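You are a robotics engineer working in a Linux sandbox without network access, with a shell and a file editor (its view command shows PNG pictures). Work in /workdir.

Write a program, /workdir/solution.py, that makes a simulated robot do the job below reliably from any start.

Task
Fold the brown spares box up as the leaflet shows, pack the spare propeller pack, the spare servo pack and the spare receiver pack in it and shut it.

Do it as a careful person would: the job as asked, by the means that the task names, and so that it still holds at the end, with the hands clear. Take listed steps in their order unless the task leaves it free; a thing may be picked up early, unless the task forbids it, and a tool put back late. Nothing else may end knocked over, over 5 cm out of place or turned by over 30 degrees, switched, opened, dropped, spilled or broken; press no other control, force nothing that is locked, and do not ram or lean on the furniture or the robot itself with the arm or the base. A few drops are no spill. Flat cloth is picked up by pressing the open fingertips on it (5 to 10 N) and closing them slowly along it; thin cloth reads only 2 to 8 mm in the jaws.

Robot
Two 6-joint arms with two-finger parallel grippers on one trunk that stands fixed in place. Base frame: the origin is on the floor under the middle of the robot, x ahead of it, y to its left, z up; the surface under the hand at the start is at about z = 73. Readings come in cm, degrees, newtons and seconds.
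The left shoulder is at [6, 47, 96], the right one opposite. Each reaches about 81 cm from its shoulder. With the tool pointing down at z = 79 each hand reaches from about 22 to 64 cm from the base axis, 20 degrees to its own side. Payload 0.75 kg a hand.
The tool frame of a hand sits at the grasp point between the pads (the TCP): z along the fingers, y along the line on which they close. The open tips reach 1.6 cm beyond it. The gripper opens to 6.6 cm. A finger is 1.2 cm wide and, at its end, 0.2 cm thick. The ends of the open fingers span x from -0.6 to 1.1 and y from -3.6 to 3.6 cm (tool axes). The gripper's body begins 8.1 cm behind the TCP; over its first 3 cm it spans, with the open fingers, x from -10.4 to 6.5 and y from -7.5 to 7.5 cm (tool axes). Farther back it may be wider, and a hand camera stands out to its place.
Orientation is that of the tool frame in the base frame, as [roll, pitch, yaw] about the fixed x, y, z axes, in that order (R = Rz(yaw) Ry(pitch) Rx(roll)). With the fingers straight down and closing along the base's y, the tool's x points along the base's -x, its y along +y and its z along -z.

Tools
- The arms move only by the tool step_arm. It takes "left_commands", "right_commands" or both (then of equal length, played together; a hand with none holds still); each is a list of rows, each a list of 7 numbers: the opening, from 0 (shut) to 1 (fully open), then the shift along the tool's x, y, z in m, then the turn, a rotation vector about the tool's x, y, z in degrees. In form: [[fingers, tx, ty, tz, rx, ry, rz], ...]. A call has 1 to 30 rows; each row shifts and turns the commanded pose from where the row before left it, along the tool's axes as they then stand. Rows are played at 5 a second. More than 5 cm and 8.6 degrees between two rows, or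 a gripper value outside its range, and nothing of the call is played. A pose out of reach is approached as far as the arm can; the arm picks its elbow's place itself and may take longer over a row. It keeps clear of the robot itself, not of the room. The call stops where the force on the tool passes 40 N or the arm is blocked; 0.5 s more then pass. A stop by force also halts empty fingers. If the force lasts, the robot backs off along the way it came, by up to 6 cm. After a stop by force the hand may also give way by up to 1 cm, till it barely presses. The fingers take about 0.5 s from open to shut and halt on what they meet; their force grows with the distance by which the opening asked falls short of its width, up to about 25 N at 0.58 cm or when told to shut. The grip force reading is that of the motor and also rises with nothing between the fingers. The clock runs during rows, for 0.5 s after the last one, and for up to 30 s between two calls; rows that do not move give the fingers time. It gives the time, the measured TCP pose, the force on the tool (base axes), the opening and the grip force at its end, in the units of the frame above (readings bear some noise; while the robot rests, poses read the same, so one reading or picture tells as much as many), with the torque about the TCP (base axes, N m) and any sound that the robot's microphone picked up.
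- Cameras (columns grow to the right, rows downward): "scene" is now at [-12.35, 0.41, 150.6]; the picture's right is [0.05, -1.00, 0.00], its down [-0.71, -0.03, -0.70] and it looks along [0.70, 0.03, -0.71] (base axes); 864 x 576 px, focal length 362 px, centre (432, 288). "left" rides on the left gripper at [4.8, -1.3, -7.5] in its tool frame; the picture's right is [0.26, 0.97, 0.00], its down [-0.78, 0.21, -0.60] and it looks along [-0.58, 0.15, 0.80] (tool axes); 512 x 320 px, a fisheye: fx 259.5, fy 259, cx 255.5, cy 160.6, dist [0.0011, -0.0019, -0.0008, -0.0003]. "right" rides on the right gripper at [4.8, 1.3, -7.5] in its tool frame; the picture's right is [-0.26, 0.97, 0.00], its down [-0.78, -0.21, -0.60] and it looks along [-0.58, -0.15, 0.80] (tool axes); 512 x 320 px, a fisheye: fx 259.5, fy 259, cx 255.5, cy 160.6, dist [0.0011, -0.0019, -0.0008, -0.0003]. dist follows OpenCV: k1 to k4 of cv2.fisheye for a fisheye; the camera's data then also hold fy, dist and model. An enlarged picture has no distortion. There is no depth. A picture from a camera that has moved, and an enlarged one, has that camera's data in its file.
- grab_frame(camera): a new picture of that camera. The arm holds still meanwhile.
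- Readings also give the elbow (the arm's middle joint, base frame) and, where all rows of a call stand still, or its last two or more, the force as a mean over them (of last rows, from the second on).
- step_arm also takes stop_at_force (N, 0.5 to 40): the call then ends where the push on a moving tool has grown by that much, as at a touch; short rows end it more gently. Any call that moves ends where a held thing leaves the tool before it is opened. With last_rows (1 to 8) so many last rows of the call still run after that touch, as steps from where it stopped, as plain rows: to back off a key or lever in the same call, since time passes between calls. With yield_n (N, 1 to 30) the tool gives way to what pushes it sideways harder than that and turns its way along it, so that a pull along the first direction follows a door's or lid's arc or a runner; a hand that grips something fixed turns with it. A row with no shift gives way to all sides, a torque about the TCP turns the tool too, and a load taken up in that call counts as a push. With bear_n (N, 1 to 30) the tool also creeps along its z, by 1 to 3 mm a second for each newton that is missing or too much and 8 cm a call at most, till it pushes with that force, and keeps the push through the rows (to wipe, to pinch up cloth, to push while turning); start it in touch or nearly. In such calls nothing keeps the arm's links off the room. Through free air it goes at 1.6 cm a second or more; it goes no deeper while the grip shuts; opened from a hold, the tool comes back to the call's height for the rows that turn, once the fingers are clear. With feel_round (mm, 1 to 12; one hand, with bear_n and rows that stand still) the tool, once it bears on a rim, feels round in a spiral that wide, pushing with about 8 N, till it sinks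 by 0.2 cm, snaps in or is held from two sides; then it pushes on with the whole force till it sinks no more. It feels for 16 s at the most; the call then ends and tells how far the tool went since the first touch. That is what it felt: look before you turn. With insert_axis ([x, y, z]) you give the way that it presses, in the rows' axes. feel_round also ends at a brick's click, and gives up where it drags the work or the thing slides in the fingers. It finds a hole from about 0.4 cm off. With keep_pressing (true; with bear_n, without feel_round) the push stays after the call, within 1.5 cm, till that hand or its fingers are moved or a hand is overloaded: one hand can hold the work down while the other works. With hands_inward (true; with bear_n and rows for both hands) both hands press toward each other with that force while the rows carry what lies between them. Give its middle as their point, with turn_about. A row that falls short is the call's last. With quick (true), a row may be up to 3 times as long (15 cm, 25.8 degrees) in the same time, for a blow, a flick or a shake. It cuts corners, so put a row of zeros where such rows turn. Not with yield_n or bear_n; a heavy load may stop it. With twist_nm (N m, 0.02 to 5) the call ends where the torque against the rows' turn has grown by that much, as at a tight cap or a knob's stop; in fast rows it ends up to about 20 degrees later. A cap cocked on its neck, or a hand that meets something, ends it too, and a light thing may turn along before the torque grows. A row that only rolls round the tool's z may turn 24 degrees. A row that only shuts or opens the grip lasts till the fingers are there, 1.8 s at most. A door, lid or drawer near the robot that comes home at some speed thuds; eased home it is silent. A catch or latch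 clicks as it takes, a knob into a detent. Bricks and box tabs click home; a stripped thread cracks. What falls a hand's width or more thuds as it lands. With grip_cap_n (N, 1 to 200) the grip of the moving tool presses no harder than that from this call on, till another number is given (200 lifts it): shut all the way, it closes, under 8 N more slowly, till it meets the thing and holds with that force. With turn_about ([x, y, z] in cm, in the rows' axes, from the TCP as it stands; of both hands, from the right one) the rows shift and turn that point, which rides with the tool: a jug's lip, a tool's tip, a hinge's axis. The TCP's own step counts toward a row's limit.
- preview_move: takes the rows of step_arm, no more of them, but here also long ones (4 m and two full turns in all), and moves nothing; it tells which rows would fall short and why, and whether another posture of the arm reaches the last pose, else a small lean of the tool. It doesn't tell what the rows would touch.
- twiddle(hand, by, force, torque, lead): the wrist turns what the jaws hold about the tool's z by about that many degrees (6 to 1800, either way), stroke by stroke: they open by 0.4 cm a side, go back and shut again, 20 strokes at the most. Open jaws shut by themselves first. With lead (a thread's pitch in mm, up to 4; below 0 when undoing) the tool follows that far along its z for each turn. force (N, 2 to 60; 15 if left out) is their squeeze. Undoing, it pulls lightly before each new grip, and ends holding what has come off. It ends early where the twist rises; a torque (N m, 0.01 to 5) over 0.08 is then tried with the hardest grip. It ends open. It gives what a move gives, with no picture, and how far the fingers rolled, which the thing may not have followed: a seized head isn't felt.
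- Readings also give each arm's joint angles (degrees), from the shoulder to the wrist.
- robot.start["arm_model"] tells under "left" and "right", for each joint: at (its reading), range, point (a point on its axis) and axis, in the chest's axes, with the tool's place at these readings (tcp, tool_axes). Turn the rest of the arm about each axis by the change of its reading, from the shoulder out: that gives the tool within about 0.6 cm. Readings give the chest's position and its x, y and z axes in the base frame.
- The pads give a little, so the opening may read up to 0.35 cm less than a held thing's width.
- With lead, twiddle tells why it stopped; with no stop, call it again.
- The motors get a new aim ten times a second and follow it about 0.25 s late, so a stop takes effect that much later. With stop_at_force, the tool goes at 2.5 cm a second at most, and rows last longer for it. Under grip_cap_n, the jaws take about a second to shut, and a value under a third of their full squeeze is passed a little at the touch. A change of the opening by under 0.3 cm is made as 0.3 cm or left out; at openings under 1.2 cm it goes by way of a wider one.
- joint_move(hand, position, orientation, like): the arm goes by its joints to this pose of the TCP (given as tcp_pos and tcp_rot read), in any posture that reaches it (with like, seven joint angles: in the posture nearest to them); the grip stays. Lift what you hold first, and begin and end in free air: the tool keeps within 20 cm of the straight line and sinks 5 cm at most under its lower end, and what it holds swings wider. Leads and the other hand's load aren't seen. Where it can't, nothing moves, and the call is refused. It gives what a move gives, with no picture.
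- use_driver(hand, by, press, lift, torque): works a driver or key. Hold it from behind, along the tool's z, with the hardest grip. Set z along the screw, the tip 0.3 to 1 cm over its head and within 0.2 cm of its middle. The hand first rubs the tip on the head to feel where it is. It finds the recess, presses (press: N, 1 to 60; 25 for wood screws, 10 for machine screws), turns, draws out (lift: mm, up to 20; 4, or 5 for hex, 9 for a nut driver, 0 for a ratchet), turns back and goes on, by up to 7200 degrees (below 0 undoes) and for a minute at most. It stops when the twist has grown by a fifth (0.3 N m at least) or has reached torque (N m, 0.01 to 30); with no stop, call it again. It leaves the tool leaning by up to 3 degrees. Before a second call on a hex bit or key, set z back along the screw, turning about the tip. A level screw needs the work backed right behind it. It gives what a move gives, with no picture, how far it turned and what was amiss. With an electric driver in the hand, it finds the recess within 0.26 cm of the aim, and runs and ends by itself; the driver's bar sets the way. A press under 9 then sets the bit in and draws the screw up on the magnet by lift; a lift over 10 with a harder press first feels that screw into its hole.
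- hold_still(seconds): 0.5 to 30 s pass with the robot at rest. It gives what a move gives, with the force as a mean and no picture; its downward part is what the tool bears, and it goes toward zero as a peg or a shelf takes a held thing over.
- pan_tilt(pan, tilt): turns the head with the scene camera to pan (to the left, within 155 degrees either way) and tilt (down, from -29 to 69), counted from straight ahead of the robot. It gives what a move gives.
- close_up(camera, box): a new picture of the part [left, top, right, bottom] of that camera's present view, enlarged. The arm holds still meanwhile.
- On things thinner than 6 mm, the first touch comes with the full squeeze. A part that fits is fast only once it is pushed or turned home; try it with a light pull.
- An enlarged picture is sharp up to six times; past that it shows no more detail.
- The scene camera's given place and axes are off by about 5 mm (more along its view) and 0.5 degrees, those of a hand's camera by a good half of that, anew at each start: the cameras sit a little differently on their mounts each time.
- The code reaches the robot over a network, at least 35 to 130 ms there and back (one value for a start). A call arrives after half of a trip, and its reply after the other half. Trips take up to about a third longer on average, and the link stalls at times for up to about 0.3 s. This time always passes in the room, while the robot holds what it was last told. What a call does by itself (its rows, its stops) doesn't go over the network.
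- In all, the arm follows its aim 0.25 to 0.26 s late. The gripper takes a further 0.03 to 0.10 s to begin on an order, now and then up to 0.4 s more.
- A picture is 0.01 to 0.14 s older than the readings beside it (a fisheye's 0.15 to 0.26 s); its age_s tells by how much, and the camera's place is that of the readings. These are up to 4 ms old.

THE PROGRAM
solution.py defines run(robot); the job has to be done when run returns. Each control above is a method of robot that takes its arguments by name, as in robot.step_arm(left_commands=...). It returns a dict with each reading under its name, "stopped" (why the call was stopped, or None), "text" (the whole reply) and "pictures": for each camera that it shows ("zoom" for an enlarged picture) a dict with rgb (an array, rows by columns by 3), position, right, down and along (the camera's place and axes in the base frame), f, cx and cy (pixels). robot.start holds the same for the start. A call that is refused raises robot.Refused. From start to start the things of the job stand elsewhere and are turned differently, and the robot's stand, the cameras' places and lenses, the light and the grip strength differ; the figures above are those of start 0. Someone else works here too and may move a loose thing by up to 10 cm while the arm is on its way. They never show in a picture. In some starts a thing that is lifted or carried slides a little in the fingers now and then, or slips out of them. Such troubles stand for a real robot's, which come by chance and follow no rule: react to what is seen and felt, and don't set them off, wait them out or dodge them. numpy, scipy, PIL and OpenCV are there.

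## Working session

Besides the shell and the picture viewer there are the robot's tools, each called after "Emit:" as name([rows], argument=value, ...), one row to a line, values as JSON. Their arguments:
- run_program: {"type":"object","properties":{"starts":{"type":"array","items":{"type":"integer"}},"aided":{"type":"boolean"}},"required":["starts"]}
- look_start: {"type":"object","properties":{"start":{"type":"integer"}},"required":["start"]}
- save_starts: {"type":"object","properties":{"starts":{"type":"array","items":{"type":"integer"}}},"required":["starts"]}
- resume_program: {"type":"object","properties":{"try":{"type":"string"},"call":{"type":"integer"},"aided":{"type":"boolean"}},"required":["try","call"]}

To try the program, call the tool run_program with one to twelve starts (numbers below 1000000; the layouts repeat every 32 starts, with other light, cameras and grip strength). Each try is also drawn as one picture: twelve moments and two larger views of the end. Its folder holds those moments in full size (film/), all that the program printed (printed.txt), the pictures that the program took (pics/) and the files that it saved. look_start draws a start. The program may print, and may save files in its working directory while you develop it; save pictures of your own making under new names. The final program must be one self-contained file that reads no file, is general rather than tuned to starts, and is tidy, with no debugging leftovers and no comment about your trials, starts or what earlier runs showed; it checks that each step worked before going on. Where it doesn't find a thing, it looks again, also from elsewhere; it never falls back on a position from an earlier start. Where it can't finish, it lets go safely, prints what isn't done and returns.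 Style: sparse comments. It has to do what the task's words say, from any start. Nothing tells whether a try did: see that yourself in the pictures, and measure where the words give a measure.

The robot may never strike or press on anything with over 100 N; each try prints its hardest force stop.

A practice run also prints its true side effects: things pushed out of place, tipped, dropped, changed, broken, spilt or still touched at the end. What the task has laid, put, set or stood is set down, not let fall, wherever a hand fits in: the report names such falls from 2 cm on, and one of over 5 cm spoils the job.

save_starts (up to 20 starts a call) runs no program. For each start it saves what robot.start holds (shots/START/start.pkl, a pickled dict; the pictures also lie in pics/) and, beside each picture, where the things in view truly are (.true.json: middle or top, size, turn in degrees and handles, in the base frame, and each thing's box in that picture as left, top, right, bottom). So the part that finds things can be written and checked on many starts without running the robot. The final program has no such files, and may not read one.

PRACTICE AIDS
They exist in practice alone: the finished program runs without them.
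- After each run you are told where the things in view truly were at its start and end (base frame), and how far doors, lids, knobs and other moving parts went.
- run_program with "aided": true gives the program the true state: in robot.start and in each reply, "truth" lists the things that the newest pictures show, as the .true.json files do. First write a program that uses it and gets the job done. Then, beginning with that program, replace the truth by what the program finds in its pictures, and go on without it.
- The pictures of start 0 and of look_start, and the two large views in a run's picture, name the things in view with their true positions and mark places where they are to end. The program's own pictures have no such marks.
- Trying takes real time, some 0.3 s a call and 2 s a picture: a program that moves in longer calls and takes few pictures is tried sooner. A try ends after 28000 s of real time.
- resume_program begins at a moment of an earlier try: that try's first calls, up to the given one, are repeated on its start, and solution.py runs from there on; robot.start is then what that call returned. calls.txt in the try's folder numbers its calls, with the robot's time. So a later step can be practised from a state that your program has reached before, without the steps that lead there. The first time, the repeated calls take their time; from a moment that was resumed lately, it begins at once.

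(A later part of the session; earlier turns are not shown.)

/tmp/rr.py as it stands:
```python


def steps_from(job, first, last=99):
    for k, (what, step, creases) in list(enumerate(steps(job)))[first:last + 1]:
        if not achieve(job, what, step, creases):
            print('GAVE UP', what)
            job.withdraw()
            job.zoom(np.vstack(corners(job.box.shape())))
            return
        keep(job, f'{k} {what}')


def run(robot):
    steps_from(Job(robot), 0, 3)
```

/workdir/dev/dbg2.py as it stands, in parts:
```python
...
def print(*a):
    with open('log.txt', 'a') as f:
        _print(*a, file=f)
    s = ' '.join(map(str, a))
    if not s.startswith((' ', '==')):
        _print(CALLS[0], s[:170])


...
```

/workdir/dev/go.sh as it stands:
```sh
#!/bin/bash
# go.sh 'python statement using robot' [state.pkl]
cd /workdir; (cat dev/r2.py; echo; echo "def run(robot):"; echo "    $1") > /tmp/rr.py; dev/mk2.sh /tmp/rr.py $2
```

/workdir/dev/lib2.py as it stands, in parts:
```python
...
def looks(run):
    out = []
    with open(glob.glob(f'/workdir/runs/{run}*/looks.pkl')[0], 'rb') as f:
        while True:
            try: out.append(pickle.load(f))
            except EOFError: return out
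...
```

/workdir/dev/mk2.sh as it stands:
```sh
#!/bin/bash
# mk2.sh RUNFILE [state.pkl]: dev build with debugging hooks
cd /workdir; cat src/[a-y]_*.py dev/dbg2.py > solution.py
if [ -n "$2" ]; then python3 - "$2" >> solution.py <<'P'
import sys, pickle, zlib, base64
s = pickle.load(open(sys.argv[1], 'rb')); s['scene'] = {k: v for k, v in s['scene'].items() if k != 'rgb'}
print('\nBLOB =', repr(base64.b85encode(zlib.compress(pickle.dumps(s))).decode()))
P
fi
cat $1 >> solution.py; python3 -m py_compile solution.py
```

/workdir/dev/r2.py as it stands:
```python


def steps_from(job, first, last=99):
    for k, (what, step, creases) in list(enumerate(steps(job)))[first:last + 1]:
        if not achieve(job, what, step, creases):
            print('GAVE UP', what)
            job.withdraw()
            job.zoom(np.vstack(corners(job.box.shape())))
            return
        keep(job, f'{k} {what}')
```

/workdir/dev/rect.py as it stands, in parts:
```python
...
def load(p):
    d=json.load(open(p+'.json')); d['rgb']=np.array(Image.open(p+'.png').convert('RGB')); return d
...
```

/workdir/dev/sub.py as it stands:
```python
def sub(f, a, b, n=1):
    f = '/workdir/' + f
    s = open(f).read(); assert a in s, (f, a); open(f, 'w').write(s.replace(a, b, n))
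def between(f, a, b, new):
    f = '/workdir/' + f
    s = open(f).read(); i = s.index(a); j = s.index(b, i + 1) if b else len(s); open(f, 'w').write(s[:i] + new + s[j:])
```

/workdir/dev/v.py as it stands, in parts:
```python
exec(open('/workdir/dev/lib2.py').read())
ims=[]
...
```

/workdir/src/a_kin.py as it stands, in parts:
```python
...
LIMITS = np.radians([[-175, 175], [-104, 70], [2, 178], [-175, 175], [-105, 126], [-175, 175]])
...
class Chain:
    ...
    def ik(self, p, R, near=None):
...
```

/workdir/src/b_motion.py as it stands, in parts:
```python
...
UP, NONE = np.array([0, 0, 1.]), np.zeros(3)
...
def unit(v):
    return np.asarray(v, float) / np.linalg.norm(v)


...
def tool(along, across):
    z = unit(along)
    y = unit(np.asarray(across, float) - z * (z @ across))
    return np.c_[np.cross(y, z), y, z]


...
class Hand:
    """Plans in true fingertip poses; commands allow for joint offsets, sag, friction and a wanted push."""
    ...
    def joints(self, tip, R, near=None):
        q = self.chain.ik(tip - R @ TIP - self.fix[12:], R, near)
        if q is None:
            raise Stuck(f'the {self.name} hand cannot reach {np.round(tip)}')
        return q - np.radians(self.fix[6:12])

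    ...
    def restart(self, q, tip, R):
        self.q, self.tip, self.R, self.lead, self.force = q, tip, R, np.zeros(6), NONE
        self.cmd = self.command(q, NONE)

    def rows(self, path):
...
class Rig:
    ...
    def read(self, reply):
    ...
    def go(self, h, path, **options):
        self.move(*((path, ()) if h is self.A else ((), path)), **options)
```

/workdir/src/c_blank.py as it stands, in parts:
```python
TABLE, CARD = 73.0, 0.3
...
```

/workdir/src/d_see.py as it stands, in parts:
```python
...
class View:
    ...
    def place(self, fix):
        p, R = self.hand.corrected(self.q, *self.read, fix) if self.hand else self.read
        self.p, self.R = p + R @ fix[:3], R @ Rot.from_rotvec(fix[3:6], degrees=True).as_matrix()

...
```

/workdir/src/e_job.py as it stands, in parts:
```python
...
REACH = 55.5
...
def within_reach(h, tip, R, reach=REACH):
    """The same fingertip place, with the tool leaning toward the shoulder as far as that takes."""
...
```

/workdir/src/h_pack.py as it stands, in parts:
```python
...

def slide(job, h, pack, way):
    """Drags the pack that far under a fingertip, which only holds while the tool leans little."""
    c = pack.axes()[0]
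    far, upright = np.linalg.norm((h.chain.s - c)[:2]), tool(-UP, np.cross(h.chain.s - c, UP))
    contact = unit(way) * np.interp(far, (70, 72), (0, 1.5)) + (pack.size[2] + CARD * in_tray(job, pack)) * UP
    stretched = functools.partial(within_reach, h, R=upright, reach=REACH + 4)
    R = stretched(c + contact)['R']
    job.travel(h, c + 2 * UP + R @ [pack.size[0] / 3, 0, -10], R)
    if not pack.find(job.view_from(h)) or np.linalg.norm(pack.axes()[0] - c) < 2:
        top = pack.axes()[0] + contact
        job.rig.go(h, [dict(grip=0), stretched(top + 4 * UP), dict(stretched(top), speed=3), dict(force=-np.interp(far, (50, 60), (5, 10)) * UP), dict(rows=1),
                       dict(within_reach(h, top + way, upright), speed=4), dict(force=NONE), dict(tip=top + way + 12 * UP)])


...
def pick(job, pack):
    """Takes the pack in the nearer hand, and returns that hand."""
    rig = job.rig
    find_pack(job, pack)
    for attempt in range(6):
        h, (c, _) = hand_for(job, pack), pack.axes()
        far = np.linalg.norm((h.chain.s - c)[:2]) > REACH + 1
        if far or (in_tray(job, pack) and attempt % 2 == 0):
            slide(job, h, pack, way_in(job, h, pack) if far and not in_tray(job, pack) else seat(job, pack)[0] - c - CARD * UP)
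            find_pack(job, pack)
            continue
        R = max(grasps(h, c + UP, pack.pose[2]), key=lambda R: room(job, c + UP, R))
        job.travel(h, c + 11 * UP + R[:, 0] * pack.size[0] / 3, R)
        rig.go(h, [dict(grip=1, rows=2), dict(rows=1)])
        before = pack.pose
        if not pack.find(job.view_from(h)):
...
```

```bash
cd /workdir && python3 - <<'E'
exec(open('/workdir/dev/sub.py').read())
sub('src/h_pack.py', '''def slide(job, h, pack, way):
''', '''def stretched(h, tip):
    """The most upright pose in which the shoulder can still bear down on that place."""
    upright = tool(-UP, np.cross(h.chain.s - tip, UP))
    poses = [within_reach(h, tip, upright, reach) for reach in np.arange(REACH + 3.5, REACH, -.5)]
    return next((pose for pose in poses if h.joints(**pose)[1] < LIMITS[1, 1] - .035), poses[-1])


def slide(job, h, pack, way):
''')
sub('src/h_pack.py', '''    far, upright = np.linalg.norm((h.chain.s - c)[:2]), tool(-UP, np.cross(h.chain.s - c, UP))
''', '''    far = np.linalg.norm((h.chain.s - c)[:2])
''')
sub('src/h_pack.py', '''    stretched = functools.partial(within_reach, h, R=upright, reach=REACH + 4)
    R = stretched(c + contact)['R']
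''', '''    R = stretched(h, c + contact)['R']
''')
sub('src/h_pack.py', '''        job.rig.go(h, [dict(grip=0), stretched(top + 4 * UP), dict(stretched(top), speed=3), dict(force=-np.interp(far, (50, 60), (5, 10)) * UP), dict(rows=1),
                       dict(within_reach(h, top + way, upright), speed=4), dict(force=NONE), dict(tip=top + way + 12 * UP)])
''', '''        job.rig.go(h, [dict(grip=0), stretched(h, top + 4 * UP), dict(stretched(h, top), speed=3), dict(force=-np.interp(far, (50, 60), (5, 10)) * UP), dict(rows=1),
                       dict(within_reach(h, top + way, tool(-UP, R[:, 1])), speed=4), dict(force=NONE), dict(tip=top + way + 12 * UP)])
''')
E
cat > /tmp/t1.py <<'E'
exec(open('/workdir/dev/lib2.py').read().replace('[a-d]','[a-y]'))
def trial(far, side=1, fixq=0, f2=0):
    h = Hand(side, 'left'); h.fix[7] = fixq; h.fix[8] = f2
    shoulder = h.chain.s * [1, 1, 0] + TABLE * UP
    c = shoulder + far * unit([58.7, -39 * side, 0])
    way = shoulder + 52 * unit(c - shoulder) - c
    contact = unit(way) * np.interp(far, (70, 72), (0, 1.5)) + 2 * UP
    R = stretched(h, c + contact)['R']
    hov = within_reach(h, c + 2 * UP + R @ [2, 0, -10], R)
    h.gap = 0
    top = c + contact
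    path = [dict(grip=0), stretched(h, top + 4 * UP), dict(stretched(h, top), speed=3), dict(force=-np.interp(far, (50, 60), (5, 10)) * UP), dict(rows=1),
                       dict(within_reach(h, top + way, tool(-UP, R[:, 1])), speed=4), dict(force=NONE), dict(tip=top + way + 12 * UP)]
    worst = 0
    try:
        h.restart(h.joints(**hov), **hov)
        for g, p, R_ in h.rows(path):
            worst = max(worst, np.degrees(h.chain.ik(p, R_)[1]))
    except Stuck as e:
        worst = 99
    return f'{np.degrees(np.arccos(-R[2, 2])):3.0f}/{worst:4.1f}'
for far in (57, 59, 61, 63, 65, 67, 68, 69, 70, 70.5, 71, 72, 73, 74, 75, 76, 77):
    print(far, *[trial(far, s, f) for s in (1, -1) for f in (-2, -1, 0, 1, 2)])
E
python3 /tmp/t1.py
python3 - <<'E'
import pickle,glob
import numpy as np
np.set_printoptions(suppress=True, linewidth=170, precision=1)
for f in sorted(glob.glob('/workdir/runs/100_*/looks.pkl')):
    with open(f,'rb') as g:
        L=None
        while True:
            try: L=pickle.load(g)
            except EOFError: break
    print(L['fix'][1][6:], L['fix'][2][6:])
E
```

```text
57   0/61.9   0/60.9   0/59.9   0/58.9   0/57.9   0/61.9   0/60.9   0/59.9   0/58.9   0/57.9
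59   2/66.1   2/65.1   2/64.1   2/63.1   2/62.1   2/66.1   2/65.1   2/64.1   2/63.1   2/62.1
61   6/68.2   6/67.2   6/66.2   6/65.2   6/64.2   6/68.2   6/67.2   6/66.2   6/65.2   6/64.2
63  12/67.6  12/66.6  12/65.6  12/64.6  12/63.6  12/67.6  12/66.6  12/65.6  12/64.6  12/63.6
65  18/67.5  18/66.5  18/65.5  18/64.5  18/63.5  18/67.5  18/66.5  18/65.5  18/64.5  18/63.5
67  24/67.9  24/66.9  22/68.3  22/67.3  22/66.3  24/67.9  24/66.9  22/68.3  22/67.3  22/66.3
68  28/67.4  26/68.4  26/67.4  26/66.4  26/65.4  28/67.4  26/68.4  26/67.4  26/66.4  26/65.4
69  30/69.0  30/68.0  30/67.0  28/68.1  28/67.1  30/69.0  30/68.0  30/67.0  28/68.1  28/67.1
70  34/68.9  34/67.9  32/68.7  32/67.7  32/66.7  34/68.9  34/67.9  32/68.7  32/67.7  32/66.7
70.5  36/67.8  34/68.3  34/67.3  32/68.2  32/67.2  36/67.8  34/68.3  34/67.3  32/68.2  32/67.2
71  36/68.2  34/68.7  34/67.8  32/68.7  32/67.7  36/68.2  34/68.7  34/67.8  32/68.7  32/67.7
72  36/69.0  36/68.0  34/68.7  34/67.7  34/66.7  36/69.0  36/68.0  34/68.7  34/67.7  34/66.7
73  42/68.4  40/68.5  38/68.9  38/67.9  36/68.7  42/68.4  40/68.5  38/68.9  38/67.9  36/68.7
74  48/68.7  46/68.4  44/68.4  42/68.5  40/69.1  48/68.7  46/68.4  44/68.4  42/68.5  40/69.1
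75  58/99.0  54/99.0  50/68.9  48/68.6  46/68.6  58/99.0  54/99.0  50/68.9  48/68.6  46/68.6
76  58/99.0  58/99.0  58/99.0  58/99.0  54/99.0  58/99.0  58/99.0  58/99.0  58/99.0  54/99.0
77  58/99.0  58/99.0  58/99.0  58/99.0  58/99.0  58/99.0  58/99.0  58/99.0  58/99.0  58/99.0
[-0.1  0.  -0.1 -1.2 -0.8 -0.4  0.   0.2  0.1] [ 0.7 -0.5 -0.  -1.7  0.8  3.6  0.1 -0.2 -0.4]
[-0.  -0.4  0.4 -0.5 -1.  -0.4  0.   0.2 -0.1] [-0.3 -0.1 -0.1  1.9 -1.3 -0.5  0.  -0.2 -0. ]
[-0.1  0.5 -0.   1.  -1.9  4.8 -0.1  0.   0.1] [-1.9 -0.5  0.3  4.9 -0.1 -3.5  0.2 -0.1 -0.2]
[-1.8  0.6  0.   5.9 -1.2  2.7 -0.1 -0.4  0.2] [-1.6 -0.2  0.5  2.6  1.1 -0.3  0.2  0.3  0.1]
```

```bash
cd /workdir && dev/go.sh 'job = resume(robot, BLOB); job.rig.sync(); job.box.pose = np.array([37.2, 3.5, 174.]); steps_from(job, 15, 15)' runs/100_start184/state_418.pkl; python3 -m py_compile solution.py; ls -la solution.py
```

```text
-rw-r--r-- 1 agent agent 94592 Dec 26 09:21 solution.py
```

Emit:
resume_program(try="099_start184", call=432, aided=true)

```text
start 184: the program ran to its end; ended at 863 s after 28 calls; force stops 0; side effects: none; picture: runs/113_start184/film.png
truly, at the start (base frame, cm): brown spares box middle [43.5, -2.0, 73.1], turned 179.0 degrees; spare propeller pack middle [38.3, -45.8, 73.9], turned 17.0 degrees; brown spares box inside top [43.5, -2.2, 73.3], turned 179.0 degrees; spare servo pack middle [65.1, 17.8, 74.0], turned 20.0 degrees; spare receiver pack middle [51.2, 23.7, 74.0], turned -116.0 degrees; brown spares box right front ear middle [32.6, 9.8, 73.1], turned to -0.0 degrees (shut 90.0, open 0.0); brown spares box front wall middle [43.6, 9.5, 73.1], turned to -0.0 degrees (shut 90.0, open 0.0); brown spares box wall top middle [43.7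, 12.2, 73.1], turned to -0.0 degrees (shut 90.0, open 0.0); brown spares box right back ear middle [32.4, -13.4, 73.1], turned to 0.0 degrees (shut 90.0, open 0.0); brown spares box inner wall middle [43.7, 14.8, 73.1], turned to 0.0 degrees (shut 90.0, open 0.0); brown spares box right side middle [32.5, -1.9, 73.1], turned to 0.0 degrees (shut 90.0, open 0.0); brown spares box back wall middle [43.3, -13.6, 73.1], turned to -0.0 degrees (shut 90.0, open 0.0); brown spares box right lid wing middle [33.2, -24.8, 73.1], turned to 0.0 degrees (shut 90.0, open 0.0); brown spares box lid middle [43.2, -24.6, 73.1], turned to 0.0 degrees (shut 90.0, open 0.0); brown spares box left front ear middle [54.6, 9.6, 73.1], turned to -0.0 degrees (shut 90.0, open 0.0); brown spares box left back ear middle [54.3, -13.6, 73.1], turned to 0.0 degrees (shut 90.0, open 0.0)
truly, at the end (base frame, cm): brown spares box middle [37.3, 3.4, 73.1], turned 174.0 degrees; spare propeller pack middle [35.7, -1.2, 74.2], turned 174.0 degrees; brown spares box inside top [37.2, 3.3, 73.3], turned 174.0 degrees; spare servo pack middle [34.1, 7.4, 74.3], turned 84.0 degrees; spare receiver pack middle [56.6, 27.2, 74.0], turned -179.0 degrees; brown spares box lid flap middle [34.2, -24.2, 86.9], turned to 53.2 degrees (shut 90.0, open 0.0); brown spares box right lid wing middle [27.0, -15.3, 82.0], turned to 93.0 degrees (shut 90.0, open 0.0); brown spares box lid middle [35.0, -16.9, 80.3], turned to 1.0 degrees (shut 90.0, open 0.0); brown spares box left lid wing middle [43.2, -17.1, 82.0], turned to 92.2 degrees (shut 90.0, open 0.0); brown spares box wall top middle [38.2, 12.2, 77.9], turned to 81.8 degrees (shut 90.0, open 0.0); brown spares box front wall middle [38.3, 12.6, 75.5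], turned to 89.5 degrees (shut 90.0, open 0.0); brown spares box inner wall middle [38.2, 11.9, 75.6], turned to 97.3 degrees (shut 90.0, open 0.0)
truly, parts that move: brown spares box right front ear turns from 90 (shut) to 0 (open) degrees: -0 at the start, -0 to -0 on the way, -0 at the end; brown spares box front wall turns from 90 (shut) to 0 (open) degrees: -0 at the start, -0 to 89.5 on the way, 89.5 at the end; brown spares box wall top turns from 90 (shut) to 0 (open) degrees: -0 at the start, -0 to 81.8 on the way, 81.8 at the end; brown spares box right back ear turns from 90 (shut) to 0 (open) degrees: 0 at the start, 0 to 91.2 on the way, 91.2 at the end; brown spares box inner wall turns from 90 (shut) to 0 (open) degrees: 0 at the start, 0 to 97.3 on the way, 97.3 at the end; brown spares box right side turns from 90 (shut) to 0 (open) degrees: 0 at the start, 0 to 90.1 on the way, 90.1 at the end; brown spares box back wall turns from 90 (shut) to 0 (open) degrees: -0 at the start, -0 to 31.7 on the way, 31.7 at the end; brown spares box right lid wing turns from 90 (shut) to 0 (open) degrees: 0 at the start, 0 to 93 on the way, 93 at the end
```

```bash
cd /workdir && cat runs/113*/log.txt | cut -c1-160; dev/go.sh 'steps_from(Job(robot), 0, 3)'
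```

```text
 419 find servo head True true 64.7,8.0,10 z74.0 tilt0 e[0.4 -0.2 -1.1]
 426 find servo head True true 48.9,18.9,12 z74.0 tilt0 e[0.4 -0.1 -1]
 434 grip servo 4.28 [-1.4 0.8 3.1] 0.10 [0 0.1 -0.5 0] 
 437 look 37.2,3.5,173 e[0 0 -0.8] q0.93 rs=90 ls=91 fw=89 top=82(+6) iw=97(-6) rbe=91 lbe=90 bw=32 rw=93 lw=92 flap=53
 440 over 0.20 [-0.1 0.2 -0.3 0] 
 442 set 4.28 [-4 4.5 8] [-0.2 0.2 0.1] 
 446 find servo head True true 34.1,7.4,84 z74.3 tilt0 e[0.3 0.1 -1.2]
== 15 pack the servo pack @446
```

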